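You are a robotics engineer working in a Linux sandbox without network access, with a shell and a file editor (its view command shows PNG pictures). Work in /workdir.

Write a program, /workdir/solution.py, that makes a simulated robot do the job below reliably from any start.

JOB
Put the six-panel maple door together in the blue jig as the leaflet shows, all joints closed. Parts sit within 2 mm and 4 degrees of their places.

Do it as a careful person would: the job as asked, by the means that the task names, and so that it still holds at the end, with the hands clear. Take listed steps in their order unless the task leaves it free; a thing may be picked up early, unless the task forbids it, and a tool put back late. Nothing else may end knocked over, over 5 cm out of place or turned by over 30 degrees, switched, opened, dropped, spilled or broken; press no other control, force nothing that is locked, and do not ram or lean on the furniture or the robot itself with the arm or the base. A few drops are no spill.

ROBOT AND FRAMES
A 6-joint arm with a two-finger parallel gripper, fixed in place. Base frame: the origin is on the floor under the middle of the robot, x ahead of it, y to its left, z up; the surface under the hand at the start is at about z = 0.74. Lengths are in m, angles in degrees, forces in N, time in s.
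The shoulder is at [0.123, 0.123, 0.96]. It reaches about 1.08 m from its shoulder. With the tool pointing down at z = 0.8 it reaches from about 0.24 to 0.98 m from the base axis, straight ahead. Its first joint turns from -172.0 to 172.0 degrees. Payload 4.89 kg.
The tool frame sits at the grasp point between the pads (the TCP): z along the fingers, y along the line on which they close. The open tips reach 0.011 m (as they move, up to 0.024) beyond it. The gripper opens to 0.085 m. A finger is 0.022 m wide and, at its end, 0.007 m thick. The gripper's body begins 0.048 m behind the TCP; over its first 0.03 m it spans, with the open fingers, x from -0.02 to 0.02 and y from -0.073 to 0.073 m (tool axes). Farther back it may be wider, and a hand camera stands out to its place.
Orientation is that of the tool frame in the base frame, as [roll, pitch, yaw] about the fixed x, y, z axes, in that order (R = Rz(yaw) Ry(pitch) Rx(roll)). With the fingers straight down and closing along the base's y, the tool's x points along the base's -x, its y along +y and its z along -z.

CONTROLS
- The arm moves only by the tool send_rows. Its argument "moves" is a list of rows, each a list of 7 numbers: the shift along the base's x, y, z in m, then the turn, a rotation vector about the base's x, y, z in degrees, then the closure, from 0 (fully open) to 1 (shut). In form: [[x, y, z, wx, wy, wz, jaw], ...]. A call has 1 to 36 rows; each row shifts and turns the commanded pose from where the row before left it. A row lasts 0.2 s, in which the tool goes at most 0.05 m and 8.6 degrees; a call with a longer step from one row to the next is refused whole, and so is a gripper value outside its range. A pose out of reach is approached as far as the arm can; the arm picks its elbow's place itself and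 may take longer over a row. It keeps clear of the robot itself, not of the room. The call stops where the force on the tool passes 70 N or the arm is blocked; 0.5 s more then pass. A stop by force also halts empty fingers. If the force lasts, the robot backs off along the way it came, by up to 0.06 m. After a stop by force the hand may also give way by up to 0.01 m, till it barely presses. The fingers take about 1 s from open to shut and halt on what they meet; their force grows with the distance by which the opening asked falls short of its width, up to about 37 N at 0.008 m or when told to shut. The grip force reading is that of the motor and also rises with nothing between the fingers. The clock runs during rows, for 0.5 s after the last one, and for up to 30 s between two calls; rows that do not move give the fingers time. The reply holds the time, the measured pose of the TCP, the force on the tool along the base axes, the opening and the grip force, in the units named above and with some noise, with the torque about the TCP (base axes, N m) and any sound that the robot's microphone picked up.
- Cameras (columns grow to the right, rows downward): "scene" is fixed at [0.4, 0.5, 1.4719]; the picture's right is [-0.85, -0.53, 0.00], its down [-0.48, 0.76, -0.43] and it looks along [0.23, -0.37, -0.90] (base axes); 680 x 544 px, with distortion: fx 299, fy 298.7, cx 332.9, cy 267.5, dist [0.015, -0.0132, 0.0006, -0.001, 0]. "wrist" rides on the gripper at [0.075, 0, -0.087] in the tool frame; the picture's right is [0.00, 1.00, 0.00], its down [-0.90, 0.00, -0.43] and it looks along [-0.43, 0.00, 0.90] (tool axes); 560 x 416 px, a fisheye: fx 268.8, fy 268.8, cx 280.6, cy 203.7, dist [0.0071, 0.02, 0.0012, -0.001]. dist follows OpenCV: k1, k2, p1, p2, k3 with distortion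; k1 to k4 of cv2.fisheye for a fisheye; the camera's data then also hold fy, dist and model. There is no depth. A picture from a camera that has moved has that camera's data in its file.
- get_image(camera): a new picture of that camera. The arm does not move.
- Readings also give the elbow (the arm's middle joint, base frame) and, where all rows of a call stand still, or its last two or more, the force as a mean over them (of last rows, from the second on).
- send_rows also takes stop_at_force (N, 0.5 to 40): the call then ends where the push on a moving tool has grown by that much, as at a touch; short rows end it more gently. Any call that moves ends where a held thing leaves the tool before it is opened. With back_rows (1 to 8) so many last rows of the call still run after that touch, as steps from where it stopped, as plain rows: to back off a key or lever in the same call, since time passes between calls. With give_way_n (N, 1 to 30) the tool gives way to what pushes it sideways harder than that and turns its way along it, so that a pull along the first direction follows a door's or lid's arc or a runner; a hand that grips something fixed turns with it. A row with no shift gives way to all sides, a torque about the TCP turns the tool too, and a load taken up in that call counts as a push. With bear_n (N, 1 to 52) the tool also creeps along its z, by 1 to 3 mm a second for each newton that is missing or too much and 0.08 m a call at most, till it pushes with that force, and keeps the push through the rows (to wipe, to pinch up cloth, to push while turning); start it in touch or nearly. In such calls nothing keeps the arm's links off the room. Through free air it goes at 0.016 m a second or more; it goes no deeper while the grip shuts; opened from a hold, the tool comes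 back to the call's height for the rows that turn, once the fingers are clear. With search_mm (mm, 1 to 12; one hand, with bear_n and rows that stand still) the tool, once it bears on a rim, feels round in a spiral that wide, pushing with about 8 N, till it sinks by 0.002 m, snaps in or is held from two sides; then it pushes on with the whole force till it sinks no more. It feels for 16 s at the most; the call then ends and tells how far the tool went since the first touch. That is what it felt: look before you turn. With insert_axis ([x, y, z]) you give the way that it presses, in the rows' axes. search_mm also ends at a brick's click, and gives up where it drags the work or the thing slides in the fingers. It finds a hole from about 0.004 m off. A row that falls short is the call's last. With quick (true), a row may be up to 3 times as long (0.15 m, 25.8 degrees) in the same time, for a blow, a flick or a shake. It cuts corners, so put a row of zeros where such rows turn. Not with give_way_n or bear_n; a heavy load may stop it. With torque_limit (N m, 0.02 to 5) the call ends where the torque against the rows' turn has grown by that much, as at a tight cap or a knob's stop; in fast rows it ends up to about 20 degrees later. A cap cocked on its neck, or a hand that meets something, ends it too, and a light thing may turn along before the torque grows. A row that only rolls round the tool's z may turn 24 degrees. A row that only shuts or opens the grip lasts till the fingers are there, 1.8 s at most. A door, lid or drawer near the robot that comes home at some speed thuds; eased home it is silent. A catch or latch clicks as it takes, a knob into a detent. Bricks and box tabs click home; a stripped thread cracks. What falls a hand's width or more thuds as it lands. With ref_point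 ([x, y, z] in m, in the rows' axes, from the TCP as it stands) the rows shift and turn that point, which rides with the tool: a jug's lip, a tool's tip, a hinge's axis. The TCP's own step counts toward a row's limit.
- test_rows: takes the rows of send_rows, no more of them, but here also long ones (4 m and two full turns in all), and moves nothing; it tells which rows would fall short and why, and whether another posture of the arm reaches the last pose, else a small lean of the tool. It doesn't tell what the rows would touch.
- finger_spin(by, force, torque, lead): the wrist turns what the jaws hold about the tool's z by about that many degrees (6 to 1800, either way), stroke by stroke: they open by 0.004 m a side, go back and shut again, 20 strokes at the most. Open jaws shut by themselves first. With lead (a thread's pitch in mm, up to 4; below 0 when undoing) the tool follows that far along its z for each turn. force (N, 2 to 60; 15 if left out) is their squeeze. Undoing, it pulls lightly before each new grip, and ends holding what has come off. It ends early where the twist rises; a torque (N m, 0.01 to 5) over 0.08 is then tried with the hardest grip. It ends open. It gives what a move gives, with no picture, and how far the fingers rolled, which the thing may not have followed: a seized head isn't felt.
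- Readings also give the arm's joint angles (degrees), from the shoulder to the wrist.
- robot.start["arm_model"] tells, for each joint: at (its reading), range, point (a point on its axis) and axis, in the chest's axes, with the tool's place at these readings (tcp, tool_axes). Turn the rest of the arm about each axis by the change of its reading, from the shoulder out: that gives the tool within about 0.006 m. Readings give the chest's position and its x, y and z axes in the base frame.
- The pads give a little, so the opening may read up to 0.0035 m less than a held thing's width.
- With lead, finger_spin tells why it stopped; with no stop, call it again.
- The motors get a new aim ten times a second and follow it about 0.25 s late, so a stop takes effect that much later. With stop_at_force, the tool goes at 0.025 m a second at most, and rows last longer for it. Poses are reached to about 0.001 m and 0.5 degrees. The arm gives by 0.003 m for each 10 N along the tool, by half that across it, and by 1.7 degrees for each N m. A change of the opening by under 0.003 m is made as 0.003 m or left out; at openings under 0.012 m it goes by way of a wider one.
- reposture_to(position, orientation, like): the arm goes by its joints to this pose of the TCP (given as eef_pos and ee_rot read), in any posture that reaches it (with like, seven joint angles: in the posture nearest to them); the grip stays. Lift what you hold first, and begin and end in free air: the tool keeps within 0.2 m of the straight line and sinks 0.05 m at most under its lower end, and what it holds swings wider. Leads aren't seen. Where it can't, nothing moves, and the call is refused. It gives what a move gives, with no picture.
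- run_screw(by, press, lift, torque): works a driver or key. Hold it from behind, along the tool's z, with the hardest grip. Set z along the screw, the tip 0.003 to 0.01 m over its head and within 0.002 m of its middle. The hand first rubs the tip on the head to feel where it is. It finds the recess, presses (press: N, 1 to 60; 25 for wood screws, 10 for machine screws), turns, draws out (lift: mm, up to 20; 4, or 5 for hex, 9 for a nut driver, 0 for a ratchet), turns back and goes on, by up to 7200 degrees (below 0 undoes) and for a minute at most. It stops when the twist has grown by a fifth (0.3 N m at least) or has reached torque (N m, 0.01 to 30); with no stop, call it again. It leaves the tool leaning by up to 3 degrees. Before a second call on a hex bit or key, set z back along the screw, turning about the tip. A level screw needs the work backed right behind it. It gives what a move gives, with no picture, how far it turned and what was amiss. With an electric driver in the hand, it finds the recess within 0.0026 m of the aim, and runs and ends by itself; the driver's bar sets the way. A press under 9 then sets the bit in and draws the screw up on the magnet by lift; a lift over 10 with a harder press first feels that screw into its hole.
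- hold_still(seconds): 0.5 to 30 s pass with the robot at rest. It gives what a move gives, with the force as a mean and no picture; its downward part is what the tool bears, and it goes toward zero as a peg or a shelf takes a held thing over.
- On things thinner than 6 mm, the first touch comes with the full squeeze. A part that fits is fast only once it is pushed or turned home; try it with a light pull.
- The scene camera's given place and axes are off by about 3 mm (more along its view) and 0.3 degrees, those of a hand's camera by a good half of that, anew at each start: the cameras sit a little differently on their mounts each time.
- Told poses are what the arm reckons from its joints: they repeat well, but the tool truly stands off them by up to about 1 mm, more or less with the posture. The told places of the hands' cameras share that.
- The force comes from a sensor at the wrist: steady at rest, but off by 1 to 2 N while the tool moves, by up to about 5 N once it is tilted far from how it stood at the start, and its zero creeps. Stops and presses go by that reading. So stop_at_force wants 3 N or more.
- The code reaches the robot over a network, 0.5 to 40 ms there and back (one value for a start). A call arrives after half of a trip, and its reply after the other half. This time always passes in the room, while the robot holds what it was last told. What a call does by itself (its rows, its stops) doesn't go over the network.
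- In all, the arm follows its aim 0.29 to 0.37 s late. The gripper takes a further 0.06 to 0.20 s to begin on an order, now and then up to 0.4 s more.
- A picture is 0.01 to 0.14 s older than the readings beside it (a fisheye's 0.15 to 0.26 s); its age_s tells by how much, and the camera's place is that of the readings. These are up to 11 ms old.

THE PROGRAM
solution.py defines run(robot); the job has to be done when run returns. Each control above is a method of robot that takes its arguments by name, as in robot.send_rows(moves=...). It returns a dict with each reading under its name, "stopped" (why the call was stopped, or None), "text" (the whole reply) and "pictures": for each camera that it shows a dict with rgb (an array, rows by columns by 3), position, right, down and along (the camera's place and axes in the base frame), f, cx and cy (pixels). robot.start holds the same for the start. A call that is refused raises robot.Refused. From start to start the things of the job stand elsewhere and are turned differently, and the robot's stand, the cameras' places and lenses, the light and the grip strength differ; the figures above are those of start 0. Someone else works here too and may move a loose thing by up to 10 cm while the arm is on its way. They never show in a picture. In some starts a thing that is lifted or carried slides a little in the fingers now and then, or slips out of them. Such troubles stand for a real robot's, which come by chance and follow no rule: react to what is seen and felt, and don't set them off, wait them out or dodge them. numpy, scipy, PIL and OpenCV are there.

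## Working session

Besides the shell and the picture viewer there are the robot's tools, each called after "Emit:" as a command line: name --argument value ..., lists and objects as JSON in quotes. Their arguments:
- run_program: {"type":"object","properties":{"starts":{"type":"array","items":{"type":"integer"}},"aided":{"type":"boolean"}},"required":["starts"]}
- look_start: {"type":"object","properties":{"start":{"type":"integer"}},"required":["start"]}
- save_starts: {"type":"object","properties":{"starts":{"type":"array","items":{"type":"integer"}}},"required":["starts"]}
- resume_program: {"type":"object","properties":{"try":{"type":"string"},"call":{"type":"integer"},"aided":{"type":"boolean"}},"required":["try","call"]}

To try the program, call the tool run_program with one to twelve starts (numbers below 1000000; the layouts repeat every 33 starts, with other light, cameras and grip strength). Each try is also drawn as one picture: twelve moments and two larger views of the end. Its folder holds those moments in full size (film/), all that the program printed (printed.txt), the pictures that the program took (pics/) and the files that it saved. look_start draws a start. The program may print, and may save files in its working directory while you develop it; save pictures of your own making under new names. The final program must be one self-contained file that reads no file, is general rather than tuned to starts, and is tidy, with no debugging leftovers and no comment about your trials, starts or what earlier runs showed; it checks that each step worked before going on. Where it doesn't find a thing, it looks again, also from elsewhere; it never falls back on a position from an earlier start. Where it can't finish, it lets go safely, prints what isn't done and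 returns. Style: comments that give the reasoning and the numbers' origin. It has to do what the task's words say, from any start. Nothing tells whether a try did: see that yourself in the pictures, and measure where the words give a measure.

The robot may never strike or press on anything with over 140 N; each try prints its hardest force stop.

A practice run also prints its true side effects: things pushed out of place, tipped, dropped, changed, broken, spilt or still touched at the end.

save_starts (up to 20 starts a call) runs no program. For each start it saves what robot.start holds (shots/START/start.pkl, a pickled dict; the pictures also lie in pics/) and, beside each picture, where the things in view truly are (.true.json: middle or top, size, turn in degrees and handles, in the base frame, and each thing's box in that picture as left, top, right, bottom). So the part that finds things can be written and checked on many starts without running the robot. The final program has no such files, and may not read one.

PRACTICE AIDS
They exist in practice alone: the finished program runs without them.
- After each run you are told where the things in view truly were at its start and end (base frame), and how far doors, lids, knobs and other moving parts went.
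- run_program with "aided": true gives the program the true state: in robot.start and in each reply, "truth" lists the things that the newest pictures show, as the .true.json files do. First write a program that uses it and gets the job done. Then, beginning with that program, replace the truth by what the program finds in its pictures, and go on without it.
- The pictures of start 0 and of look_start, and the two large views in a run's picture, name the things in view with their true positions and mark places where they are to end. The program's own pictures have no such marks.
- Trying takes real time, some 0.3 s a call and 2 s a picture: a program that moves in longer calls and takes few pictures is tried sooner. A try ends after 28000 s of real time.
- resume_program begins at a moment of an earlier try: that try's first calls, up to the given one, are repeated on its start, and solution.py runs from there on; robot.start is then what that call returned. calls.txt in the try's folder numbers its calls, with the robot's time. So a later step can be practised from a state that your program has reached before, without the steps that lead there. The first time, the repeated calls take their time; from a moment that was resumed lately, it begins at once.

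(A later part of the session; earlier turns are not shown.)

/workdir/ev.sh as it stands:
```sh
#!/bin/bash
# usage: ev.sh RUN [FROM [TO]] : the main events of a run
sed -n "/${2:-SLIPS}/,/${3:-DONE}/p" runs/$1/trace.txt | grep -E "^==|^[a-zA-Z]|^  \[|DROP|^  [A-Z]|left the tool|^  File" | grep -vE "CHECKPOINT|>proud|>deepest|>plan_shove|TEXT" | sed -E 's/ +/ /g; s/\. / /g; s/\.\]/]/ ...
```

```bash
cd /workdir && cat src/h_plan.py
```

```text
# ---------------------------------------------------------------- the door, and ways to hold its parts

HOVER = 0.06        # the hand's height over a grasp for the last look at the part
ABOVE = 0.025       # a part's height over the door when it arrives there


class Slot:
    """A part's place in the door, in mm from the jig's origin.

    `catches` are the heights above that place at which the part's lower edge has to find its way
    into something. `attitudes` are the turns of the shape that are right there. Where the hand can't
    go all the way, the part is let go between the heights `release`, where grooves guide it already.
    """

    def __init__(self, name, shape, x, z, catches, attitudes, release):
        self.name, self.shape, self.attitudes = name, shape, attitudes
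        self.at, self.catches, self.release = shift(x * MM, 0, z * MM), np.array(catches) * MM, np.array(release) * MM
        # Down to this height a part passes between two rails, and it is its length that may not fit.
        self.lengthwise = self.catches[-3] if shape in (PANEL, MUNTIN) else np.inf
        self.part, self.attitude = None, None       # what stands there, and which way round


SAME, OVER, END_FOR_END, ABOUT = ANY_WAY = np.eye(4), turn(X, 180), turn(Y, 180), turn(Z, 180)


def leaflet():
    """The leaflet's steps, each a list of places. The heights add up from the jig's plate at 12.1 mm."""
    bays = -145, 0, 145
    return [[Slot("lower stile", STILE, 0, 34.6, [25.4], [SAME, ABOUT], (0, 12))],
            [Slot("right end rail", END_RAIL, -217.5, 137.1, [24, 14], [SAME, OVER], (0, 9)),      # grooves face inward
             *[Slot("middle rail", MIDDLE_RAIL, x, 137.1, [24, 14], ANY_WAY, (0, 9)) for x in (-72.5, 72.5)],
             Slot("left end rail", END_RAIL, 217.5, 137.1, [24, 14], [ABOUT, END_FOR_END], (0, 9))],
            [Slot("lower panel", PANEL, x, 88.8, [194, 170, 10], ANY_WAY, (7, 135)) for x in bays],
            [Slot("muntin", MUNTIN, x, 136.3, [119.8, 95.8, 86.5, 9.3], ANY_WAY, (0, 72)) for x in bays],
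            [Slot("upper panel", PANEL, x, 183.9, [99, 75, 9.3], ANY_WAY, (0, 48)) for x in bays],
            [Slot("top stile", STILE, 0, 239.6, [24, 14, 8.6], [OVER, END_FOR_END], (0, 12))]]


def finger_drop(width, tilt):
    """How far the lowest corner of a finger lies below the TCP when the hand tilts."""
    return finger_tip(width) * np.cos(tilt * DEG) + 0.011 * abs(np.sin(tilt * DEG))


def fingers_at(x, z, width, tilt):
    """The hand, closing along y, with its finger tips at x and their lowest corner at z."""
    return shift(x - finger_tip(0) * np.sin(tilt * DEG), 0, z + finger_drop(width, tilt)) @ pointing_down(0, tilt)


@functools.cache
def grasps(shape):
    """Poses of the hand on a part in the door (door's axes, from the part's middle), with costs."""
    found = []
    if shape.kind == "rail":
        # A rail is taken lying flat with the hand tilted along it, and stood up by a quarter turn: the
        # hand then leans toward the robot, and its camera sees the lower tenon.
        for lean, up in itertools.product((45, 37, 53, 30, 60, 70), (20, 0, 40, 60)):
            depth = -7 * MM + finger_drop(0.045, 90 - lean)         # the tips stay 2.5 mm off the bench
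            found.append((abs(lean - 45) / 15 + abs(up - 20) / 30, shift(0, depth, up * MM) @ pointing_down(90, -lean)))
        return sorted(found, key=lambda grasp: grasp[0])
    # The others are taken by their faces from above. Deep between the rails the hand must tilt to
    # get its camera clear of them. A stile is heavy enough to swivel unless held in the middle.
    tilts = (0, 10, 15, 22, 30, 40, 55, -10, -20, -30, -40, -55)
    offsets = (0,) if shape is STILE else (0, 10, 20, 28, 36, -10, -20, -30)
    for yaw, tilt, offset, depth in itertools.product((0, 180), tilts, offsets, (25, 19, 14)):
        tool = fingers_at(offset * MM, shape.half[2] - depth * MM, 2 * shape.half[1], tilt)
        found.append((abs(tilt) / 20 + abs(offset) / 25 + (25 - depth) / 10, turn(Z, yaw) @ tool))
    # One that has fallen flat is taken across its width, and the hand then faces the door. The tips
    # stay off the bench, and under a stile they stay in front of the panels.
    fronts = {"panel": [(0, 4.5)], "stile": [(0, 5)],
              "muntin": itertools.product((0, 20, -20, 35, -35), (16, 10))}[shape.kind]
    for yaw, (tilt, depth), offset in itertools.product((0, 180), fronts, (0,) if shape is STILE else (0, 15, -15)):
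        tool = fingers_at(offset * MM, shape.half[1] - depth * MM, 2 * shape.half[2], tilt)
        found.append((3 + abs(tilt) / 20 + abs(offset) / 25 + (depth == 10), turn(X, -90) @ turn(Z, yaw) @ tool))
    return sorted(found, key=lambda grasp: grasp[0])


def thickness(shape, grip):
    """A shape's size between the pads, for a pose of the tool in its frame."""
    return 2 * shape.half @ np.abs(grip[:3, 1])


def loosened(width, tool):
    """The opening at which a part is let go: 7 mm a side, but only 2 mm if it lies on a finger."""
    return min(OPEN, width + (0.014 if abs(tool[2, 1]) < 0.5 else 0.004))


def upward(tool):
    """The steepest way along the pads, by which they come to a part and leave it."""
    return unit(Z - tool[2, 1] * tool[:3, 1])


def closing_in(tool):
    """The poses by which shut fingers come to a touch: first along themselves, then straight down."""
    return [lifted(tool, 0.005) @ shift(0, 0, -back) for back in (0.04, 0)]


def from_above(tool):
    return tool[2, 2] < -0.3 and abs(tool[2, 1]) < 0.75


def shapes_attitudes(shape):
    """The four ways in which a shape can rest on a long face, lying along x."""
    return [turn(X, roll) @ turn(Y, 90 * (shape.kind == "rail")) for roll in (0, 90, 180, 270)]


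class Plan:
    """One way to take a part: the opening, and the tool's pose in the part's frame before the fingers
    shut (`grip`) and after (`square`). For a place in the door, also the part's attitude there."""

    def __init__(self, cost, part, opening, grip, square, slot=None, attitude=None):
        self.cost, self.part, self.opening, self.grip, self.square = cost, part, opening, grip, square
        self.slot, self.attitude = slot, attitude


class Planner(Scout):
    """Chooses how to take a part, and where to put one that can't go straight into the door."""

    def __init__(self, robot):
        super().__init__(robot)
        self.steps = leaflet()

    def strain(self, poses, width, things):
        """The cost of the hand's passing through some poses: low with room to spare; infinite if it can't."""
        gap, cost, slab = 0.01, 0.0, self.slab()
        for T in poses:
            q = self.arm.solve(T)
            if q is None:
                return np.inf
            body = self.body(q, T, width, load=False)
            # The finger tips may come close to the bench; the links, known to 6 mm, may not.
            gap = min(gap, clearance(body, things, 0.01), 10 * clearance(body, slab, 0.01) - 0.005,
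                      clearance(body[:5], slab, 0.016) - 0.006)
            if gap < 0.9 * MM:
                return np.inf
            # Near a straight elbow or the wrist's dead point, small moves of the tool are large ones of the joints.
            cost = max(cost, (28 * DEG - q[2]) / (10 * DEG), (0.5 - abs(np.sin(q[4]))) / 0.15,
                       (10 * DEG - self.arm.leeway(q)) / DEG)
        return cost + max(0.0, 7 * MM - gap) / (2 * MM)

    def way_in(self, part, grip, planned=()):
        """The cost of coming down on a part, and the opening that leaves most room."""
        tool, width = part.T @ grip, thickness(part.shape, grip)
        poses = [shift(*upward(tool) * way) @ tool for way in (0, 0.03, HOVER)]
        best, things = (np.inf, None), np.vstack([self.obstacles(part)[1:], *planned])
        if self.strain(poses[:1], min(width, OPEN), things) < np.inf:       # the tips go deeper as they shut
            things = np.vstack([things, part.blocks()])
            for margin in (9, 7, 5, 3.5, 2.5):
                opening = min(OPEN, width + 2 * margin * MM)
                best = min(best, (self.strain(poses, opening, things), opening), key=lambda option: option[0])
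                if best[0] == 0:
                    break
        return best

    def needs_regrip(self, slot, G):
        """Whether a grasp is the one across the lower stile's width: the hand can't face the jig so low."""
        return slot is self.steps[0][0] and abs(G[2, 1]) > 0.8

    def strain_down(self, poses, width, things):
        """The cost of some poses with the fingers on a part, or with them loosened, whichever is more."""
        cost = self.strain(poses, loosened(width, poses[0]), things)
        return cost if cost == np.inf else max(cost, self.strain(poses, width, things))

    def way_home(self, slot, G, things):
        """The cost of bringing a part to its place with a grasp; letting go early costs, too."""
        if self.needs_regrip(slot, G):
            return 0.0
        home = self.jig.T @ slot.at @ G
        width, best = thickness(slot.shape, G), np.inf
        for height in np.arange(slot.release[0], slot.release[1] - 2 * MM, 0.006):
            early = (height - slot.release[0]) / 0.02
            if early < best:
                heights = height, (height + slot.catches[0]) / 2, slot.catches[0] + ABOVE
                best = min(best, early + self.strain_down([lifted(home, up) for up in heights], width, things))
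        return best

    def choose(self, slot, part, planned=(), bound=np.inf):
        """The cheapest plan that takes a part straight to a place, or None.

        `planned` are blocks that will stand in the way by then.
        """
        things, best = np.vstack([self.obstacles(part)[1:], *planned]), None
        for cost, G in grasps(slot.shape):
            if cost >= bound:
                break
            home = None
            for attitude in slot.attitudes:
                grip = inv(attitude) @ G
                more, opening = self.way_in(part, grip, planned) if from_above(part.T @ grip) else (np.inf, None)
                if cost + more < bound:
                    home = self.way_home(slot, G, things) if home is None else home
                    if cost + more + home < bound:
                        best = Plan(cost + more + home, part, opening, grip, grip, slot, attitude)
                        bound = best.cost
        return best

    def grips(self, part):
        """Ways to get hold of a part as it lies: a cost, and the tool's pose before and after the fingers shut.

        Where room or reach is short, the hand may roll a little off square; the pads then turn the
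        part their way as they shut.
        """
        box = part.shape.hull[0, :, 1]
        for closing in np.eye(3)[2 * part.shape.half < 0.06]:
            if abs(part.T[2, :3] @ closing) > 0.75:
                continue
            up = unit(part.T[2, :3] * (1 - closing)) + 1e-9
            frame, width = pose(np.c_[np.cross(closing, up), closing, up]), 2 * box @ closing
            shares = (0,) if part.shape is STILE else (0, 0.3, -0.3, 0.6, -0.6, 0.85, -0.85)
            for x, depth in itertools.product(np.multiply(shares, np.abs(frame[:3, 0]) @ box), (0.025, 0.015)):
                ends = (np.array([-box, box]) - x * frame[:3, 0]) / up
                top, bottom = ends.max(0).min(), ends.min(0).max()
                for roll, tilt, yaw in itertools.product(span(30, 10), span(50, 12.5), (0, 180)):
                    square = shift(x, 0, max(top - depth, bottom)) @ turn(Z, yaw) @ fingers_at(0, 0, width, tilt)
                    grip = frame @ turn(X, roll) @ square
                    # The lower finger stays 3 mm off the bench.
                    tips = [(a * 0.011, b * (width / 2 + 0.016), finger_tip(width)) for a in (-1, 1) for b in (-1, 1)]
                    rise = max((part.T @ frame @ turn(X, roll))[2, 2], 0.3)
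                    back = max(0, self.bench + 3 * MM - apply(part.T @ grip, tips)[:, 2].min()) / rise
                    held = min(depth, top - bottom) - back
                    if held > 0.009 and abs(roll) < 20 * (top - bottom) / width + 1:
                        square = shift(0, 0, back) @ square
                        cost = abs(roll) / 4 + abs(tilt) / 25 + abs(x) / 0.035 + (0.025 - held) / 0.012
                        yield cost, frame @ turn(X, roll) @ square, frame @ square

    def reach_for(self, part):
        """The cheapest plan to get hold of a part in any way, or None."""
        best = None
        for cost, grip, square in sorted(self.grips(part), key=lambda option: option[0]):
            if best and cost >= best.cost:
                break
            more, opening = self.way_in(part, grip)
            if cost + more < (best.cost if best else np.inf):
                best = Plan(cost + more, part, opening, grip, square)
        return best

    def resting(self, shape, point, attitude):
        """The pose of a shape over a point of the bench, with its lowest edge on it."""
        return shift(*point[:2], self.bench + np.abs(attitude[2, :3]) @ shape.hull[0, :, 1]) @ attitude

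    def free_place(self, part, grip, slot, planned=()):
        """Where to let go of a part, held with a grip, so that it then goes straight to a place; or None.

        If no way of standing it will do, it is let go leaning over, to fall flat.
        """
        shape, things = part.shape, np.vstack([self.obstacles(part)[1:], *planned])
        ends = np.outer([-1, 1], shape.half * shape.length)
        points = apply(self.jig.T, [(x, y, 0) for x in span(0.6, 0.025) for y in span(0.25, 0.025)])[:, :2]
        # The arm is at its best about 0.6 m from its foot; the shorter the way, the better.
        awkward = (np.abs(np.linalg.norm(points - self.arm.points[0, :2], axis=1) - 0.6) / 0.1
                   + np.linalg.norm(points - part.T[:2, 3], axis=1) / 0.2)
        options = []
        for lean, stand in itertools.product((0, 40, -40), shapes_attitudes(shape)):
            held, after = turn(X, lean) @ stand, turn(X, 90 * np.sign(lean)) @ stand
            # Only a part on its edge is tipped over, and a panel is too thin to be left on its edge.
            useful = abs(stand[2, 1]) < 0.5 if lean else shape is not PANEL
            if (useful and from_above(held @ grip) and abs((stand @ grip)[2, 1]) < 0.1
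                    and any(from_above(after @ inv(a) @ G) for a in slot.attitudes for _, G in grasps(slot.shape))):
                options.append((held, shift(0, -np.sign(lean) * 0.02) @ after))
        for (held, after), (need, bound) in itertools.product(options, ((0.035, 3.0), (0.02, 6.0), (0.012, 12.0))):
            bound += 9 * (abs(after[2, 1]) > 0.5 and shape.kind != "rail")      # what a grasp across the width costs
            for point, yaw in itertools.product(points[np.argsort(awkward)[:400]], range(-180, 180, 30)):
                spin = turn(Z, yaw + heading(part.T[:3, :3] @ shape.length))
                there, then = (Part(shape, self.resting(shape, point, spin @ T)) for T in (held, after))
                if (self.outside(apply(then.T, ends)).max() < -0.06 and clearance(then.blocks(), things, 0.04) > need
                        and self.way_in(there, grip)[0] < 3 and self.choose(slot, then, planned, bound)):
                    return there.T
        return None

    def shoves(self, part):
        """Ways to move a part that can't be gripped with the shut fingers, the best first.

        Each is the finger tips' first place, their level way from there, and whether they press on
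        the part's top (else they push its side).
        """
        things, box = self.obstacles(part)[1:], part.shape.hull[0, :, 1]
        corners = apply(part.T, list(itertools.product(*zip(-box, box))))
        top = np.abs(part.T[2, :3]).argmax()
        gap, foot = clearance(part.blocks(), things), self.arm.points[0]
        if gap < -8 * MM:       # it stands in the holder or in a groove
            return []
        along = np.cross(Z, part.T[:3, 1]) if abs(part.T[2, 1]) < 0.9 else part.T[:3, :3] @ part.shape.length
        spots = [(np.sign(part.T[2, a]),) if a == top else (0, 0.5, -0.5) for a in range(3)]
        spots = list(itertools.product(*spots)) if abs(part.T[2, top]) > 0.8 else []
        skin, normals = apply(part.T, part.shape.skin[0]), unit(part.shape.skin[1]) @ part.T[:3, :3].T
        options, brink = [], max(-0.04, self.outside(corners).max())
        for yaw, length in itertools.product(np.arange(0, 360, 15) + heading(along), (0.05, 0.08, 0.12)):
            ahead = turn(Z, yaw)[:3, 0]
            way = ahead * length
            gaps = [clearance(part.blocks(shift(*at) @ part.T), things, 0.07) for at in np.linspace(0, way, 9)]
            if min(gaps) < min(gap, 0) - 2.5 * MM or self.outside(corners + way).max() > brink:
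                continue
            # Room round the part counts, and not being at arm's length.
            merit = gaps[-1] - 0.1 * length - 0.5 * max(0, np.linalg.norm((part.T[:3, 3] + way - foot)[:2]) - 0.72)
            for spot in spots:
                options.append((merit - 0.004 * np.abs(spot).sum(), apply(part.T, box * spot), way, True))
            behind = part.T[:3, 3] + ahead * (((corners - part.T[:3, 3]) @ ahead).min() - 0.02)
            behind[2] = max(min(part.T[2, 3] - 0.005, corners[:, 2].min() + 0.03), self.bench + 2 * MM)
            for aside in (0, 7 * MM, -7 * MM):      # the tips are wide enough to catch even a panel's edge so
                start = behind + aside * np.cross(Z, ahead)
                options.append((merit - 0.015 - abs(aside), start, way + ahead * 0.01, False))
            # A part that leans on the door offers only its ends. Pushed aslant, an end follows the tips by friction.
            for i in self.rng.permutation(np.flatnonzero(normals @ ahead < -0.8))[:8]:
                start = skin[i] + unit(normals[i] * [1, 1, 0]) * 0.016 + np.cross(Z, ahead) * self.rng.normal() * 5 * MM
                start[2] = max(start[2] - 4 * MM, self.bench + 2 * MM)
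                options.append((merit - 0.04 + 0.1 * (start[2] - self.bench), start, way, False))
        return [option[1:] for option in sorted(options, key=lambda option: -option[0])]

    def plan_shove(self, part, skip):
        """The hand's first pose, its way, and whether it presses on top; or None. The best few may be skipped."""
        things = self.obstacles(part)[1:]
        for point, way, on_top in self.shoves(part):
            best = np.inf, None
            for tilt, yaw in itertools.product((0, 20, -20, 35, -35, 55, -55), heading(way) + np.arange(0, 360, 45)):
                lowest = turn(Z, yaw)[:3, 0] * 0.011 * np.sign(tilt) * np.cos(tilt * DEG) * on_top
                tool = shift(*point + lowest) @ turn(Z, yaw) @ fingers_at(0, 0, 0, tilt)
                if abs(tilt) / 25 < best[0]:
                    poses = [shift(*way * share) @ tool for share in (0, 1, 0.5)]
                    cost = abs(tilt) / 25 + self.strain(poses, 0, things)
                    if cost < best[0]:
                        cost += self.strain(closing_in(tool), 0, np.vstack([things, part.blocks()]))
                    best = min(best, (cost, tool), key=lambda option: option[0])
            if best[0] < 6:
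                if not skip:
                    return best[1], way, on_top
                skip -= 1
        return None
```

```bash
cd /workdir && cat src/g_find.py src/g_strays.py
```

```text
# ---------------------------------------------------------------- finding things

class Rest:
    """A way in which a shape stands, and the level rectangle that then shows from above (mm)."""

    def __init__(self, shape, attitude, top, length, width, least):
        self.shape, self.attitude, self.least = shape, attitude, least
        self.top, self.length, self.width = top * MM, length * MM, width * MM
        self.middle = 0.0 if shape is JIG else self.top - np.abs(attitude[2, :3]) @ shape.half


UPRIGHT, ON_SIDE = np.eye(4), turn(X, 90)
RAIL_FLAT = turn(Z, 90) @ ON_SIDE
JIG_REST = Rest(JIG, UPRIGHT, 11.1, 549.4, 89, 25)
IN_HOLDER = Rest(PANEL, UPRIGHT, 91.4, 118.6, 5.7, 36)
RESTS = [Rest(STILE, turn(X, 180), 45, 480, 19, 22), Rest(MIDDLE_RAIL, RAIL_FLAT, 19, 160, 45, 20), IN_HOLDER,
         Rest(MUNTIN, UPRIGHT, 30, 99.2, 19, 15)]
NEEDED = {"stile": 2, "rail": 4, "muntin": 3, "panel": 6}


def facing(target, distance, slant, yaw):
    """The tool pose whose camera sees a point `slant` degrees off the vertical, from the side `yaw`.

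    The point then lies 10 degrees off the fingers' direction, amid the picture's unhidden part.
    """
    T = pointing_down(yaw, 10 - slant)
    eye = target - distance * (T @ turn(Y, -10))[:3, 2]
    return shift(*(eye - T[:3, :3] @ CAMERA[:3, 3])) @ T


def is_grooved(view, part, face, others):
    """Whether a narrow face has a groove, or None if the picture doesn't settle it."""
    half = part.shape.half
    line = face * half + np.linspace(-0.65, 0.65, 21)[:, None] * half * (half == half.max())
    # The middle and the two lips; seen from the side, a groove is darkest just under its upper lip.
    across = np.array([-5.2, 0, 5.2, -7.5, 7.5]) + 0.6 * part.T[2, 1]
    points = apply(part.T, line[:, None] + across[:, None] * MM * Y)
    uv = view.project(points)
    good = view.shows(uv).all(1) & (unit(view.eye - points[:, 1]) @ (part.T[:3, :3] @ face) > 0.5)
    for shape, T in others:
        good &= ~shape.hides(T, view.eye, points.reshape(-1, 3)).reshape(points.shape[:2]).any(1)
    if good.sum() < 7 or np.median(np.linalg.norm(uv[good, 0] - uv[good, 2], axis=1)) < 7:     # pixels
        return None
    light = sample(view.smooth, uv[good]).sum(-1) + 1
    # A plain face is evenly shaded; a groove is a fifth darker than its lips or more.
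    ratio = np.median(2 * light[:, 1] / (light[:, 0] + light[:, 2]))
    return None if 0.85 < ratio < 0.92 else bool(ratio < 0.9)


class Bench(Cell):
    """Finds the jig, and the parts as they are laid out."""

    def loose(self, kind):
        return [p for p in self.parts if p.shape.kind == kind and not p.fitted]

    def missing(self):
        return [kind for kind, count in NEEDED.items() if sum(p.shape.kind == kind for p in self.parts) < count]

    def forget(self, part):
        """Takes a part off the list; the search for it will begin where it was."""
        self.parts.remove(part)
        self.lost = part

    def look_at(self, target, choices):
        """A picture of a point from the first of some (distance, slant, yaw) that the arm can take."""
        for choice in choices:
            goal = facing(target, *choice)
            if self.room(goal) > 0.012 and self.route(goal) is not None:
                self.travel(goal)
                return self.look()
        return None

    def overlook(self, target, distance=0.38):
        """A picture of the bench round a point, from as steeply above as the arm reaches."""
        toward = heading(self.arm.points[0] - target)
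        return self.look_at(target, [(distance + more, slant, yaw) for more in (0, 0.1)
                                     for slant in (12, 22, 32, 42, 50) for yaw in (180, toward)])

    def rest_fit(self, part, view, slack=0.0):
        """Fits a resting part, which stays level. It may be up to `slack` from where it is thought to be."""
        T, others = part.T, self.others(part)
        up = np.abs(T[2, :3]) > 0.7
        if slack:
            ranges = {axis: span(slack, 1.5 * MM) for axis in np.flatnonzero(~up)}
            ranges[3 + up.argmax()] = span(slack, 1.5 * MM) / part.shape.half.max()
            T = best_shift(view, part.shape, T, ranges, others)
        prior = np.r_[np.where(up, 0.5, 5) * MM, np.where(up, 3, 0.05) * DEG]
        fit = Fit([view], part.shape, T, prior, others, reach=4.0)
        twist = numbers(fit.T @ inv(T))[5] / DEG
        fit.T = pose((turn(Z, twist) @ T)[:3, :3], (*fit.T[:2, 3], T[2, 3]))
        return fit

    def confirm(self, part, view, slack=6 * MM):
        """Whether a picture shows a resting part about where it is thought to be (None: unclear). Refines its pose."""
        if part.level:
            fit = self.rest_fit(part, view)
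            if fit.support < 0.85 and slack:
                fit = max(fit, self.rest_fit(part, view, slack), key=lambda f: f.support * f.count)
            # Less proof is needed for a part that is known already: a short edge may be hard to see.
            there = fit.support > 0.6 or (part in self.parts and fit.support > 0.4 and fit.score > 0.55)
        else:
            fit = Fit([view], part.shape, part.T, spread(0.4, 0.4, 0.4, 0.4, 0.4, 0.4), self.others(part), sides=True)
            there = fit.score > 0.35
        if there and fit.count > 20:
            part.T = fit.T
            return True
        return None if fit.score > 0.4 else False

    def candidates(self, view, rest, near, radius):
        """Parts that a picture may show in one way of standing, with their scores."""
        found = find_rectangles(view, self.bench + rest.top, rest.length, rest.width, rest.shape.colour,
                                near, radius, rest.least)
        return [(score, view, Part(rest.shape, T @ shift(0, 0, rest.middle - rest.top) @ rest.attitude))
                for score, T in found[:8]]

    def note_holder(self, panel):
        """Marks a panel's share of the holder, which is 90 mm wide and 24 high."""
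        upright = shift(*panel.T[:3, 3]) @ turn(Z, heading(panel.T[:3, 0]))
        self.holder.append(blocks([(-0.046, 0.046), (-0.021, 0.021), (-0.05, -0.025)], upright))

    def detect(self, views):
        """Adds the missing parts that the pictures show."""
        for rest in RESTS:
            if rest.shape.kind not in self.missing():
                continue
            found = [c for view in views for c in self.candidates(view, rest, view.middle(self.bench), 0.3)]
            for _, view, part in sorted(found, key=lambda c: -c[0]):
                taken = np.vstack([p.blocks() for p in [*self.parts, self.jig]])
                if rest.shape.kind not in self.missing() or clearance(part.blocks(), taken) < -2 * MM:
                    continue
                # One rim of a grooved face and the lit side below it can pass for the whole face.
                if self.confirm(part, view, 14 * MM) and clearance(part.blocks(), taken) > -2 * MM:
                    self.parts.append(part)
                    self.note_grooves(part, views)
                    if rest is IN_HOLDER:
                        self.note_holder(part)

    def note_grooves(self, part, views):
        """Reads the narrow faces of a stile or rail; once its grooves are clear, turns the model to suit."""
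        if part.known:
            return
        faces, grooved = (Z, -Z) if part.shape is STILE else (X, -X), part.grooved
        for view, index in itertools.product(views, (0, 1)):
            if grooved[index] is None:
                grooved[index] = is_grooved(view, part, faces[index], self.others(part))
        settled = [p.shape for p in self.parts if p.known]
        one_groove = part.shape is STILE or False in grooved or settled.count(MIDDLE_RAIL) == 2
        if one_groove and grooved != [None, None]:
            part.known = True
            if grooved[0] is False or (grooved[0] is None and grooved[1]):
                part.T = part.T @ turn(X if part.shape is STILE else Z, 180)
            if part.shape is MIDDLE_RAIL:
                part.shape = END_RAIL
        elif part.shape is MIDDLE_RAIL and (grooved == [True, True] or settled.count(END_RAIL) == 2):
            part.known = True

    def identify(self, kind):
        """Looks at the narrow faces of stiles or rails until it is clear where their grooves are."""
        # The outer rails and the faces toward the robot come first: that is the least way to go.
        parts = self.loose(kind)
        parts.sort(key=lambda p, all_parts=tuple(parts): -sum(apart(p.T, other.T)[0] for other in all_parts))
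        for slant, side, part in itertools.product((50, 42), (1, -1), parts):
            self.note_grooves(part, [])
            normal = part.T[:3, 2 if kind == "stile" else 0]
            sign = side * np.sign(normal @ (self.arm.points[0] - part.T[:3, 3]))
            level = abs(normal[2]) > 0.5
            if part.known or (not level and part.grooved[int(sign < 0)] is not None):
                continue
            view = self.overlook(part.T[:3, 3], 0.25) if level else self.look_at(
                part.T[:3, 3], [(0.2, slant - less, heading(sign * normal) + swerve)
                                for swerve in (0, 25, -25, 45, -45) for less in (0, 12)])
            if view:
                if not self.confirm(part, view):
                    self.forget(part)
                    raise Trouble(f"a {kind} is not where it was")
                self.note_grooves(part, [view])
        for part in parts:
            self.note_grooves(part, [])

    def find_jig(self):
        """Finds the jig, then calibrates the camera on it with the hand turned four ways."""
        for y, x in itertools.product((0.17, -0.15, 0.5), (0.72, 0.9)):
            view = self.overlook(np.array([x, y, self.bench]), 0.42)
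            for _, _, jig in self.candidates(view, JIG_REST, (x, y), 0.25)[:2] if view else []:
                if self.confirm(jig, view, 0):
                    break
            else:
                continue
            # The door's frame: x along the jig, y toward the robot.
            jig.T = jig.T @ turn(Z, 0 if jig.T[:3, 1] @ jig.T[:3, 3] < 0 else 180)
            self.jig = jig
            break
        else:
            raise Trouble("the jig is not to be seen")
        views = [view]
        for x, y, yaw, tilt in ((170, 10, 90, 0), (-170, -10, 90, -45), (-170, -20, 90, 0),
                                (-170, 0, 0, 0), (-150, 0, 180, 0)):        # over the cheeks, in mm and degrees
            goal = self.jig.T @ shift(x * MM, y * MM, 0.135) @ pointing_down(yaw, tilt)
            if self.room(goal) > 0.02:
                self.travel(goal)
                views.append(self.look())
        self.calibrate(views)
        return views

    def tour(self, stray=0.0):
        """Pictures of the whole bench, which reaches 0.7 m to each side of the jig and 0.4 m behind it.

        The places may `stray` by chance, so that a second tour doesn't miss what the first one did.
        """
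        for place in ((-0.45, 0.13), (-0.45, -0.12), (-0.1, -0.18), (0.0, 0.16), (0.43, 0.14), (0.4, -0.06)):
            view = self.overlook(apply(self.jig.T, (*place + self.rng.uniform(-stray, stray, 2), 0)))
            if view:
                yield view

    def fence(self, views):
        """Marks the bench's edges and, as room to keep off, the white things on it: the leaflet's board and a can."""
        grid = np.dstack(np.meshgrid(span(0.9, 0.005), span(0.6, 0.005), 0.0))
        points, blues, covered = apply(self.jig.T, grid), [], False
        for view in views:
            uv, rays = view.project(points), unit(points - view.eye)
            shown = view.shows(uv) & (rays[..., 2] < -0.45)
            wood = np.isfinite(cast([p.blocks() for p in self.parts], view.eye, rays))      # white, too, in a glare
            blues.append(np.ma.masked_where(~shown | wood, np.log(sample(view.smooth, uv) + 2) @ [-1, 0, 1]))
            covered |= shown & wood
        blue = np.ma.median(np.ma.stack(blues), 0)
        blue = (blue - np.ma.median(blue[np.linalg.norm(grid, axis=2) < 0.3])).filled(np.where(covered, 0, np.inf))

        def patches(mask, finest, gap):
            mask = cv2.morphologyEx(mask.astype(np.uint8), cv2.MORPH_OPEN, np.ones((finest, finest)))
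            count, labels = cv2.connectedComponents(cv2.morphologyEx(mask, cv2.MORPH_CLOSE, np.ones((gap, gap))))
            return [grid[labels == i, :2].astype(np.float32) for i in range(1, count)]
        # In the logarithm of blue over red, maple is 0.1 above the bench, grey or white 0.35 and the blue things 0.7.
        # What stands on the bench, or a glare, may cut its brown into several patches.
        brown = np.vstack([patch for patch in patches(blue < 0.2, 9, 1) if len(patch) > 1000])
        corners = cv2.convexHull(cv2.boxPoints(cv2.minAreaRect(brown)))[:, 0]
        self.ground = apply(self.jig.T, np.c_[corners, np.zeros(4)])[:, :2]
        behind = (grid[..., 1] < -0.06) & (self.outside(points) < -0.015)
        for blob in patches((np.abs(blue - 0.4) < 0.18) & behind, 3, 7):
            if len(blob) > 1000:
                # The board stands on the longest edge that faces the robot. It leans back, and is 0.3 m high.
                corners = cv2.approxPolyDP(cv2.convexHull(blob), 0.008, True)[:, 0]
                a, b = max(zip(np.roll(corners, -1, 0), corners), key=lambda ends: (ends[1] - ends[0])[0])
                T = shift(*a) @ turn(Z, heading(b - a))
                x, y = ((blob - a) @ T[:2, :2]).T
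                ends = x[y > -0.035].min() - 0.025, x[y > -0.035].max() + 0.025
                self.white.append(blocks([ends, (-0.2, 0.008), (0, 0.32)], self.jig.T @ T @ turn(X, 25)))
            elif len(blob) > 100:
                x, y = blob[blob[:, 1] > blob[:, 1].max() - 0.012].mean(0)      # the can's foot
                self.white.append(blocks([(x - 0.075, x + 0.075), (y - 0.125, y + 0.035), (0, 0.14)], self.jig.T))


class Scout(Bench):
    """Keeps track of the parts, and finds those that have been moved or have fallen, however they lie."""

    def survey(self):
        self.parts, self.white, self.holder = [], [], []
        self.find_jig()
        views = list(self.tour())
        self.detect(views)
        self.fence(views)

    def review(self, view):
        """Refines the loose parts that a picture shows well, and forgets those that aren't there."""
        for part in [p for p in self.parts if not p.fitted]:
            whole = len(Outline(view, part.shape, part.T).uv)
            shown = len(Outline(view, part.shape, part.T, self.others(part), within=0.48).uv)
            if shown > max(40, 0.7 * whole) and self.confirm(part, view) is False:
                self.parts.remove(part)

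    def laid_down(self, shape, T):
        """The pose squarely on the bench that is nearest to a given one."""
        axis = np.abs(T[2, :3]).argmax()
        up = T[:3, axis] * np.sign(T[2, axis])
        tilt = turn(unit(np.cross(up, Z)), np.arccos(min(up[2], 1)) / DEG)
        return pose((tilt @ T)[:3, :3], (*T[:2, 3], self.bench + shape.half[axis]))

    def locate(self, views, points, guesses=()):
        """The missing part that accounts for the stray wood among some points, or None.

        `guesses` are shapes with poses that are likely enough to be tried in any case.
        """
        if len(views) < 2:
            return None
        rng, backdrops = self.rng, [Backdrop(view, self) for view in views]
        solids = np.vstack([self.slab(), *[blocks(p.shape.boxes, p.T) for p in [*self.parts, self.jig]]])

        def judged(shape, T):
            """The pose refined on the edges, with its merit."""
            for _ in range(2):
                fit = Fit(views, shape, T, spread(3, 3, 3, 4, 3, 3), self.others(None), sides=True, reach=4.0)
                T = fit.T
            cover = sum(backdrop.cover(shape, T[None, :3, :3], T[None, :3, 3])[0] for backdrop in backdrops)
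            # It can't cut into things, and it is unlikely to float.
            possible = fit.count > 60 and cover > 0 and clearance(blocks(shape.boxes, T), solids) > -3 * MM
            floats = clearance(blocks(shape.hull, T), np.vstack([solids, *self.holder])) > 4 * MM
            return possible * np.sqrt(abs(cover)) * (fit.score - 0.2 - 0.15 * floats), fit.score, shape, T
        found = [judged(shape, T) for shape, T in guesses]
        for shape in [rest.shape for rest in RESTS if rest.shape.kind in self.missing()]:
            evidence = np.array([backdrop.evidence(shape, points) for backdrop in backdrops])
            seeds = points[np.argsort(-np.minimum(evidence, 3 * evidence).sum(0))[:1000]]
            starts = []
            for T in silhouette_poses(backdrops, shape, seeds, self.bench, rng):
                # Blur makes wood look larger than it is, and so nearer.
                for start in (T, lifted(T, -4 * MM), self.laid_down(shape, T)):
                    if all(shape.offset(start, other) > 2 * MM for other in starts):
                        starts.append(start)
            found += [judged(shape, T) for T in starts]
        best = max(found, key=lambda option: option[0])
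        # Outlines say least about the roll round a part's length and the place along it: try others.
        for size in np.geomspace(1, 0.3, 60):
            _, _, shape, T = best
            T = T @ turn(shape.length, rng.normal() * 30 * size)
            T = T @ shift(*rng.normal(size=3) * (shape.half / 12 + 3 * MM) * size)
            best = max(best, judged(shape, T), key=lambda option: option[0])
        merit, score, shape, T = best
        if merit <= 0 or score < 0.45 or self.outside(T[:3, 3]) > 0.03:
            return None
        part = self.as_resting(shape, T)
        self.note_grooves(part, views)
        return part

    def as_resting(self, shape, T):
        """The part for a measured pose, set square if it stands on the bench or in the holder."""
        square = self.laid_down(shape, T)
        slotted = lifted(square, IN_HOLDER.middle - PANEL.half[2])
        if shape is PANEL and abs(T[2, 2]) > 0.9 and shape.offset(slotted, T) < 2.5 * MM and any(
                clearance(blocks(shape.hull, T), share) < 0.03 for share in self.holder):
            part = Part(shape, slotted)
            self.note_holder(part)
            return part
        level = shape.offset(square, T) < 2.5 * MM
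        return Part(shape, square if level else T, level, strayed=True)

    def circle(self, target, distance, slants=(35, 25, 45, 15, 55)):
        """Up to four pictures of a point, from sides that are well apart and from which nothing hides it."""
        def hidden(choice):
            eye = (facing(target, *choice) @ CAMERA)[:3, 3]
            return any(shape.hides(T, eye, target[None])[0] for shape, T in self.others(None))
        toward, taken = heading(self.arm.points[0] - target), []
        sides = 0, 60, 120, -60, -120, 180, 90, -90, 30, -30, 150, -150
        # At the limit of the arm's reach, sides that are closer together and longer ways have to do.
        for (count, least, longer), turned in itertools.product(((4, 45, (0, 0.08)), (3, 20, (0, 0.08, 0.16))), sides):
            if len(taken) < count and all(abs((turned - other + 180) % 360 - 180) > least for other in taken):
                choices = [(distance + more, slant, toward + turned) for slant in slants for more in longer]
                view = self.look_at(target, itertools.filterfalse(hidden, choices))
                if view:
                    taken.append(turned)
                    yield view

    def hunt(self, view, tried):
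        """Takes a closer look at the stray wood in a picture. `tried` holds the places looked at in vain."""
        while self.missing():
            blobs = [blob for blob in Backdrop(view, self).blobs(2e-4)      # a tenth of a muntin's top
                     if all(np.linalg.norm(blob.mean(0) - place) > 0.04 for place in tried)]
            if not blobs:
                return
            middle = blobs[0].mean(0)
            target = middle + unit(view.eye - middle) * 0.025
            views = [view, *self.circle(target, 0.36 if "stile" in self.missing() else 0.26)]
            for close in views[1:]:
                self.review(close)
            spots = self.rng.choice(blobs[0], 20000)
            part = self.locate(views, spots + unit(view.eye - spots) * self.rng.uniform(0, 0.4, (len(spots), 1)) ** 2)
            if part:
                self.parts.append(part)
            else:
                tried.append(middle)

    def search_door(self):
        """If a part went missing over the door, gives the door a wide berth and looks whether it is on it."""
        lost, standing = self.lost, [self.jig, *(p for p in self.parts if p.fitted)]
        x, y, z = apply(inv(self.jig.T), lost.T[:3, 3])
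        if abs(x) > 0.3 or abs(y) > 0.08 or z < 0.07:
            return
        top = max(apply(p.T, p.shape.points)[:, 2].max() for p in standing) - self.bench
        self.unsure = [blocks([(-0.28, 0.28), (-0.05, 0.05), (0, max(top + 0.12, 0.25))], self.jig.T)]
        self.withdraw()
        views = list(self.circle(apply(self.jig.T, (x, 0, top + 0.01)), 0.3, (50, 40, 30)))
        half = lost.shape.half.max() + 0.03
        points = apply(self.jig.T, self.rng.uniform((x - half, -0.03, 0.04), (x + half, 0.03, z + 0.05), (20000, 3)))
        # It may well have dropped straight into a groove.
        guesses = [(lost.shape, lifted(lost.T, -fall)) for fall in np.arange(0, z - 0.03, 0.005)]
        part = self.locate(views, points, guesses)
        if part and part.T[2, 3] > self.bench + 0.075:      # one that is lower is seen better from nearer
            self.parts.append(part)

    def search_bench(self):
        """Looks where a part last was, then on the whole bench, then behind the door."""
        first = [self.overlook(np.r_[self.lost.T[:2, 3], self.bench], 0.34)] if self.lost else []
        behind = (view for x in (-0.15, 0.15) for view in self.circle(apply(self.jig.T, (x, -0.07, 0.02)), 0.34))
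        tried, views = [], []
        for view in filter(None, itertools.chain(first, self.tour(0.07), behind)):
            self.review(view)
            if len(self.parts) < sum(NEEDED.values()) - 2:      # too many to tell apart by their outlines
                self.detect([view])
            self.hunt(view, tried)
            if not self.missing():
                return
            views.append(view)
        self.detect(views)      # where its colour is washed out, a part may still show by its edges

    def search(self):
        """Looks for any parts that are missing."""
        if self.lost and self.lost.shape.kind not in self.missing():
            self.lost = None
        try:
            if self.lost:
                self.search_door()
            if self.missing():
                self.search_bench()
        finally:
            self.unsure = []
```

```bash
cd /workdir && cat dev/common.py dev/trace.py; cat log.sh ev2.sh py.sh
```

```text
import pickle, json, time, os, sys
np.set_printoptions(precision=2, suppress=True, linewidth=170)
def show(T): return f"{np.round(T[:3,3]*1e3,1)}"
def diff(A,B):
    v=numbers(inv(A)@B); return f"{np.round(v[:3]*1e3,2)}{np.round(v[3:]/DEG,2)}"
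def draw(view,name,items,scale=2):
    im=cv2.resize(view.rgb.astype(np.uint8)[:,:,::-1],None,fx=scale,fy=scale,interpolation=cv2.INTER_CUBIC)
    for shape,T,others,sides in items:
        o=Outline(view,shape,T,others,sides)
        for p in o.uv: cv2.circle(im,tuple(int(round(x)) for x in (p+0.5)*scale-0.5),1,(0,255,0),-1)
    cv2.imwrite(name,im)
def save(cell,name):
    r=cell.arm.robot; cell.arm.robot=None
    d=dict(cell.__dict__); d['arm']=dict(cell.arm.__dict__); d['arm'].pop('reply')
    ps=[cell.jig]+cell.parts
    d['held']=ps.index(cell.held) if cell.held else None
    d['parts']=[{**p.__dict__,'shape':p.shape.name} for p in ps]; d.pop('jig')
    d={k:v for k,v in d.items() if k not in ('views',)}
    pickle.dump(d,open(name+'.pkl','wb')); cell.arm.robot=r
    print('SAVED',name,'clock',cell.arm.reply['clock'])
def restore(robot,path,cls=None):
    d=pickle.load(open(path,'rb')); c=object.__new__(cls or Cell); c.__dict__.update(d)
    c.arm=object.__new__(Arm); c.arm.__dict__.update(d['arm']); c.arm.robot=robot
    S={s.name:s for s in globals().values() if isinstance(s,Shape)}
    ps=[]
    for x in d['parts']:
        p=Part(S[x['shape']],x['T']); p.__dict__.update({**x,'shape':p.shape}); ps.append(p)
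    c.jig,c.parts=ps[0],ps[1:]; c.held=None if d['held'] is None else ps[d['held']]
    if 'eef_pos' in robot.start: c.arm.read(robot.start)
    return c
def seed(cell,n,jig):
    S={'maple stile':STILE,'end rail':END_RAIL,'middle rail':MIDDLE_RAIL,'door panel':PANEL,'maple muntin':MUNTIN}
    for t in json.load(open(f'/workdir/shots/{n}/pics/000_scene.true.json'))['things']:
        if t['name'] in S: cell.parts.append(Part(S[t['name']],shift(*t['centre'])@turn(Z,t['yaw'])@turn(X,t['tilt'])))
    cell.jig=Part(JIG,shift(*jig,0.74)@turn(Z,90))
def state(a,tag,ref=None):
    print(tag,diff(ref,a.T) if ref is not None else show(a.T),'F',a.force,'Tq',a.torque,'w',round(a.width*1e3,1),a.stopped or '', 't',a.reply['clock'])
import builtins
_LOG=open('trace.txt','w',buffering=1)
def print(*a,**k):
    builtins.print(*a,file=_LOG,**k)
    if a and isinstance(a[0],str) and not a[0].startswith((' ','==','CHECKPOINT')): builtins.print(*a,**k)
_send=Arm.send; _look=Cell.look; _fit=Fit.__init__; _conf=Bench.confirm
CELL=[None]; LAST=[None]; NCALL=[0]; VERB=[1]
def who(k=2):
    import inspect as I
    names=[f.function for f in I.stack()[k:k+5]]
    return '<'.join(n for n in names if n not in ('line','send','run','<module>','grip','wrap','look_at','<genexpr>'))[:30]
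class Counter:
    def __init__(s,r): s.r=r; s.start=r.start; s.Refused=r.Refused
    def __getattr__(s,k):
        f=getattr(s.r,k)
        def g(**kw):
            NCALL[0]+=1; r=f(**kw); LAST[0]=r
            if k=='get_image' and 'truth' in r: print(f'   [{NCALL[0]}] TRUTH',json.dumps([[t['name'],t['centre'],t['yaw'],t['tilt']] for t in r['truth']]))
            if k=='reposture_to': print(f'   [{NCALL[0]}] REPOSTURE',np.round(kw['like'],1),r['joint angles'],r['clock'],r['stopped'])
            if k!='get_image' and r.get('stopped') and 'as was asked' not in r['stopped']: print(f'   [{NCALL[0]}] TEXT',r['text'][:700].replace('\n',' | '))
            return r
        return g
_read=Arm.read
def read(self,r): _read(self,r); self.reply=r
Arm.read=read
def send(self,poses,still=0,**o):
    goal=poses[-1] if poses else self.aim
    ok=_send(self,poses,still,**o); c=CELL[0]; w=who()
    if VERB[0] and (not w.startswith(('travel','settle','follow')) or not ok or VERB[0]>1):
        D=c.jig.T if c and c.jig else np.eye(4); s=''
        R=D[:3,:3].T
        if c and c.held is not None and c.jig: s=f' part {diff(D,self.T@c.hold)}' if abs((self.T@c.hold)[2,2])>2 else f' part {np.round(apply(inv(D),(self.T@c.hold)[:3,3])*1e3,1)}'
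        print(f'   [{NCALL[0]}] {w} err {np.round(R@(self.T[:3,3]-goal[:3,3])*1e3,1)}{s} F {np.round(R@self.force,1)} Tq {np.round(R@self.torque,2)} w {self.width*1e3:.1f} {self.stopped or ""}',self.reply.get('sound') or '')
    return ok
Arm.send=send
def fit(self,views,shape,T,prior,others=(),sides=False,reach=3.0,within=9.0,frame=None):
    _fit(self,views,shape,T,prior,others,sides,reach,within,frame); w=who()
    if VERB[0] and not any(k in w for k in ('detect','review','judged')):
        print(f'   [{NCALL[0]}] fit {w} {shape.name} {diff(T,self.T)} sup {self.support:.2f} n {self.count} sc {self.score:.2f}')
        if w.startswith('proud'): draw(views[0],f'z{NCALL[0]:03d}_{w.split("<")[0]}.png',[(shape,self.T,others,sides)])
Fit.__init__=fit
def checkpoint(c,name):
    r=c.arm.robot; c.arm.robot=None; rep=c.arm.reply; c.arm.reply=None
    class P(pickle.Pickler):
        def persistent_id(s,o):
            if isinstance(o,Shape): return ('shape',o.name)
            if isinstance(o,type) and o.__name__ in ('Part','Slot','Arm','Plan','Joiner'): return ('class',o.__name__)
    def enc(o,memo):
        if isinstance(o,Shape): return ('@shape',o.name)
        if isinstance(o,(Part,Slot,Arm,Plan,Cell)):
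            if id(o) in memo: return ('@ref',id(o))
            memo.add(id(o)); return ('@obj',id(o),type(o).__name__,{k:enc(v,memo) for k,v in o.__dict__.items()})
        if isinstance(o,list): return [enc(v,memo) for v in o]
        return o
    pickle.dump((NCALL[0],enc(c,set())),open(name+'.pkl','wb')); c.arm.robot=r; c.arm.reply=rep
    print('CHECKPOINT',name,'call',NCALL[0],'clock',rep['clock'])
def revive(robot,path):
    n,d=pickle.load(open(path,'rb')); NCALL[0]=n; memo={}
    S={s.name:s for s in globals().values() if isinstance(s,Shape)}
    def dec(o):
        if isinstance(o,tuple) and o and isinstance(o[0],str):
            if o[0]=='@shape': return S[o[1]]
            if o[0]=='@ref': return memo[o[1]]
            if o[0]=='@obj':
                x=memo[o[1]]=object.__new__(globals()[o[2]]); x.__dict__.update({k:dec(v) for k,v in o[3].items()}); return x
        if isinstance(o,list): return [dec(v) for v in o]
        return o
    c=dec(d)
    for a,b in zip(sum(c.steps,[]),sum(leaflet(),[])): a.__dict__.update({k:v for k,v in b.__dict__.items() if k not in ('part','attitude')}); a.__dict__.setdefault('attitude',None)
    c.__dict__.setdefault('unsure',[]); c.__dict__.setdefault('lost',None)
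    if len(c.ground)!=4: c.ground=apply(c.jig.T,[(-.67,-.435,0),(.67,-.435,0),(.67,.275,0),(-.67,.275,0)])[:,:2]
    c.arm.robot=Counter(robot); CELL[0]=c
    if 'eef_pos' in robot.start: c.arm.read(robot.start)
    return c
def begin(robot):
    c=Joiner(Counter(robot)); CELL[0]=c; return c

def look(self):
    v=_look(self); r=LAST[0]
    if 'truth' in r:
        for p in self.parts:
            ts=[t for t in r['truth'] if t['name'].split()[-1]==p.shape.kind]
            if p is self.held and ts:
                t=min(ts,key=lambda t:np.linalg.norm(np.array(t['centre'])-p.T[:3,3]))
                print(f'   [{NCALL[0]}] held truth-mine (door)',np.round(self.jig.T[:3,:3].T@(np.array(t['centre'])-p.T[:3,3])*1e3,1),t['yaw'],t['tilt'])
        for t in r['truth']:
            ps=[p for p in self.parts if p.shape.kind==t['name'].split()[-1]]
            if ps and not self.missing():
                d=min((np.array(t['centre'])-p.T[:3,3] for p in ps),key=np.linalg.norm)
                if np.linalg.norm(d)>0.004: print(f'   [{NCALL[0]}] OFF',t['name'],t['centre'],t['yaw'],t['tilt'],np.round(d*1e3))
    return v
Cell.look=look

_ch=Handler.check_hold
def check_hold(self):
    old=self.hold; v=_ch(self); p=self.held; r=LAST[0]
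    ts=[t for t in r.get('truth',[]) if t['name'].split()[-1]==p.shape.kind]
    t=min(ts,key=lambda t:np.linalg.norm(np.array(t['centre'])-p.T[:3,3])) if ts else None
    pickle.dump(dict(rgb=v.rgb.astype(np.uint8),view={k:x for k,x in v.__dict__.items() if k not in ('rgb','smooth')},hold=old,shape=p.shape.name,others=[(s.name,T) for s,T in self.others(p)],truth=t,jig=self.jig.T),open(f'h{NCALL[0]:03d}.pkl','wb'))
    print(f'   [{NCALL[0]}] HOLD {p.shape.name} change',diff(old,self.hold),'after',np.round(self.jig.T[:3,:3].T@(np.array(t['centre'])-p.T[:3,3])*1e3,1) if t else '')
    draw(v,f'z{NCALL[0]:03d}_hold.png',[(p.shape,p.T,self.others(p),True)])
    return v
Handler.check_hold=check_hold

_loc=Scout.locate
def wire(im,v,shape,T,col):
    for box in shape.hull:
        cs=np.array(list(itertools.product(*box)))
        for i,j in itertools.combinations(range(8),2):
            if (cs[i]!=cs[j]).sum()==1:
                uv=v.project(apply(T,np.linspace(cs[i],cs[j],8))); cv2.polylines(im,[np.round(uv*16).astype(np.int32)],False,col,1,cv2.LINE_AA,4)
def door(c,T): return f"{np.round(apply(inv(c.jig.T),T[:3,3])*1e3)} up {np.round(T[2,:3],2)}"
def locate(self,views,spots,guesses=()):
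    checkpoint(self,f'l{NCALL[0]:03d}')
    pickle.dump(([({k:x for k,x in v.__dict__.items() if k not in ('rgb','smooth')},v.rgb.astype(np.uint8)) for v in views],spots[:3000],LAST[0].get('truth')),open(f'v{NCALL[0]:03d}.pkl','wb'))
    t0=time.process_time(); p=_loc(self,views,spots,guesses); s=''
    ims=[np.clip(v.rgb[:,:,::-1]*1.15,0,255).astype(np.uint8).copy() for v in views]
    if p:
        ts=[t for t in LAST[0].get('truth',[]) if t['name'].split()[-1]==p.shape.kind]
        if ts: t=min(ts,key=lambda t:np.linalg.norm(np.array(t['centre'])-p.T[:3,3])); s=f"err {np.round((p.T[:3,3]-t['centre'])*1e3,1)} tilt {t['tilt']}"
        for im,v in zip(ims,views): wire(im,v,p.shape,p.T,(0,255,0))
    while len(ims)<6: ims.append(0*ims[0])
    cv2.imwrite(f'z{NCALL[0]:03d}_locate.png',np.vstack([np.hstack(ims[:3]),np.hstack(ims[3:6])]))
    print(f'  [{NCALL[0]}] LOCATE',self.missing(),len(views),'views at',np.round(apply(inv(self.jig.T),spots.mean(0))*1e3),'->',p and f"{p.shape.kind} {door(self,p.T)} {'level' if p.level else ''} {s}",f'{time.process_time()-t0:.0f}s')
    return p
Scout.locate=locate
def logged(cls,name,text,after=None):
    f=getattr(cls,name)
    def wrap(self,*a,**k):
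        t0=time.process_time(); print(f'  [{NCALL[0]}] >{name}',text(self,*a,**k)); r=f(self,*a,**k)
        if after: print(f'  [{NCALL[0]}] <{name}',after(self,r),f'{time.process_time()-t0:.0f}s')
        return r
    setattr(cls,name,wrap)
logged(Handler,'pick',lambda c,p:f"{p.part.shape.name} {door(c,p.part.T)} cost {p.cost:.1f} open {p.opening*1e3:.0f} tool z {np.round((inv(c.jig.T)@p.part.T@p.grip)[:3,2],2)} y {np.round((inv(c.jig.T)@p.part.T@p.grip)[:3,1],2)}")
logged(Handler,'set_down',lambda c,T:door(c,T))
logged(Handler,'move_over',lambda c,p,*a:f"{p.shape.name} {door(c,p.T)}",lambda c,r:r)
logged(Handler,'shove',lambda c,p:f"{p.shape.name} {door(c,p.T)}")
logged(Planner,'plan_shove',lambda c,p,s:s,lambda c,r:r and (door(c,r[0]),np.round(c.jig.T[:3,:3].T@r[1]*1e3),r[2]))
logged(Cell,'forget',lambda c,p:p.shape.name) if hasattr(Cell,'forget') else logged(Bench,'forget',lambda c,p:f'{p.shape.name} {door(c,p.T)}')
logged(Joiner,'proud',lambda c,s:s.name,lambda c,r:r if r is None else np.round(r*1e3,1))
logged(Joiner,'press',lambda c,s,e:s.name,lambda c,r:round(r*1e3,1))
logged(Joiner,'deepest',lambda c,s,g:'',lambda c,r:round(r*1e3,1))
#!/bin/bash
# usage: log.sh RUN FROM [TO]
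sed -n "/$2/,/${3:-DONE}/p" /workdir/runs/$1/trace.txt | sed 's/<put_in//; s/<keep_at//; s/<go_on//; s/rest_fit<confirm<//; s/stopped in row.*as was asked.*/STOP/; s/ sig .*//' | grep -v "sup 0.00 n 0" | grep -v "] TRUTH" | cut -c1-190
#!/bin/bash
./ev.sh "$@" | grep -vE "<proud \[ ?-?[01]\.?[0-9]? +-?[01]\.?[0-9]? ?\]|<deepest|cost [0-3]\.. open (37|63|2.|1.) |has slipped" | sed -E 's/^== ([0-9]+).*/=\1/' | tr '\n' '@' | sed -E 's/@=/ =/g' | tr '@' '\n'
#!/bin/bash
cd /workdir; PYTHONPATH=/workdir:$PYTHONPATH python3 "$@"
```

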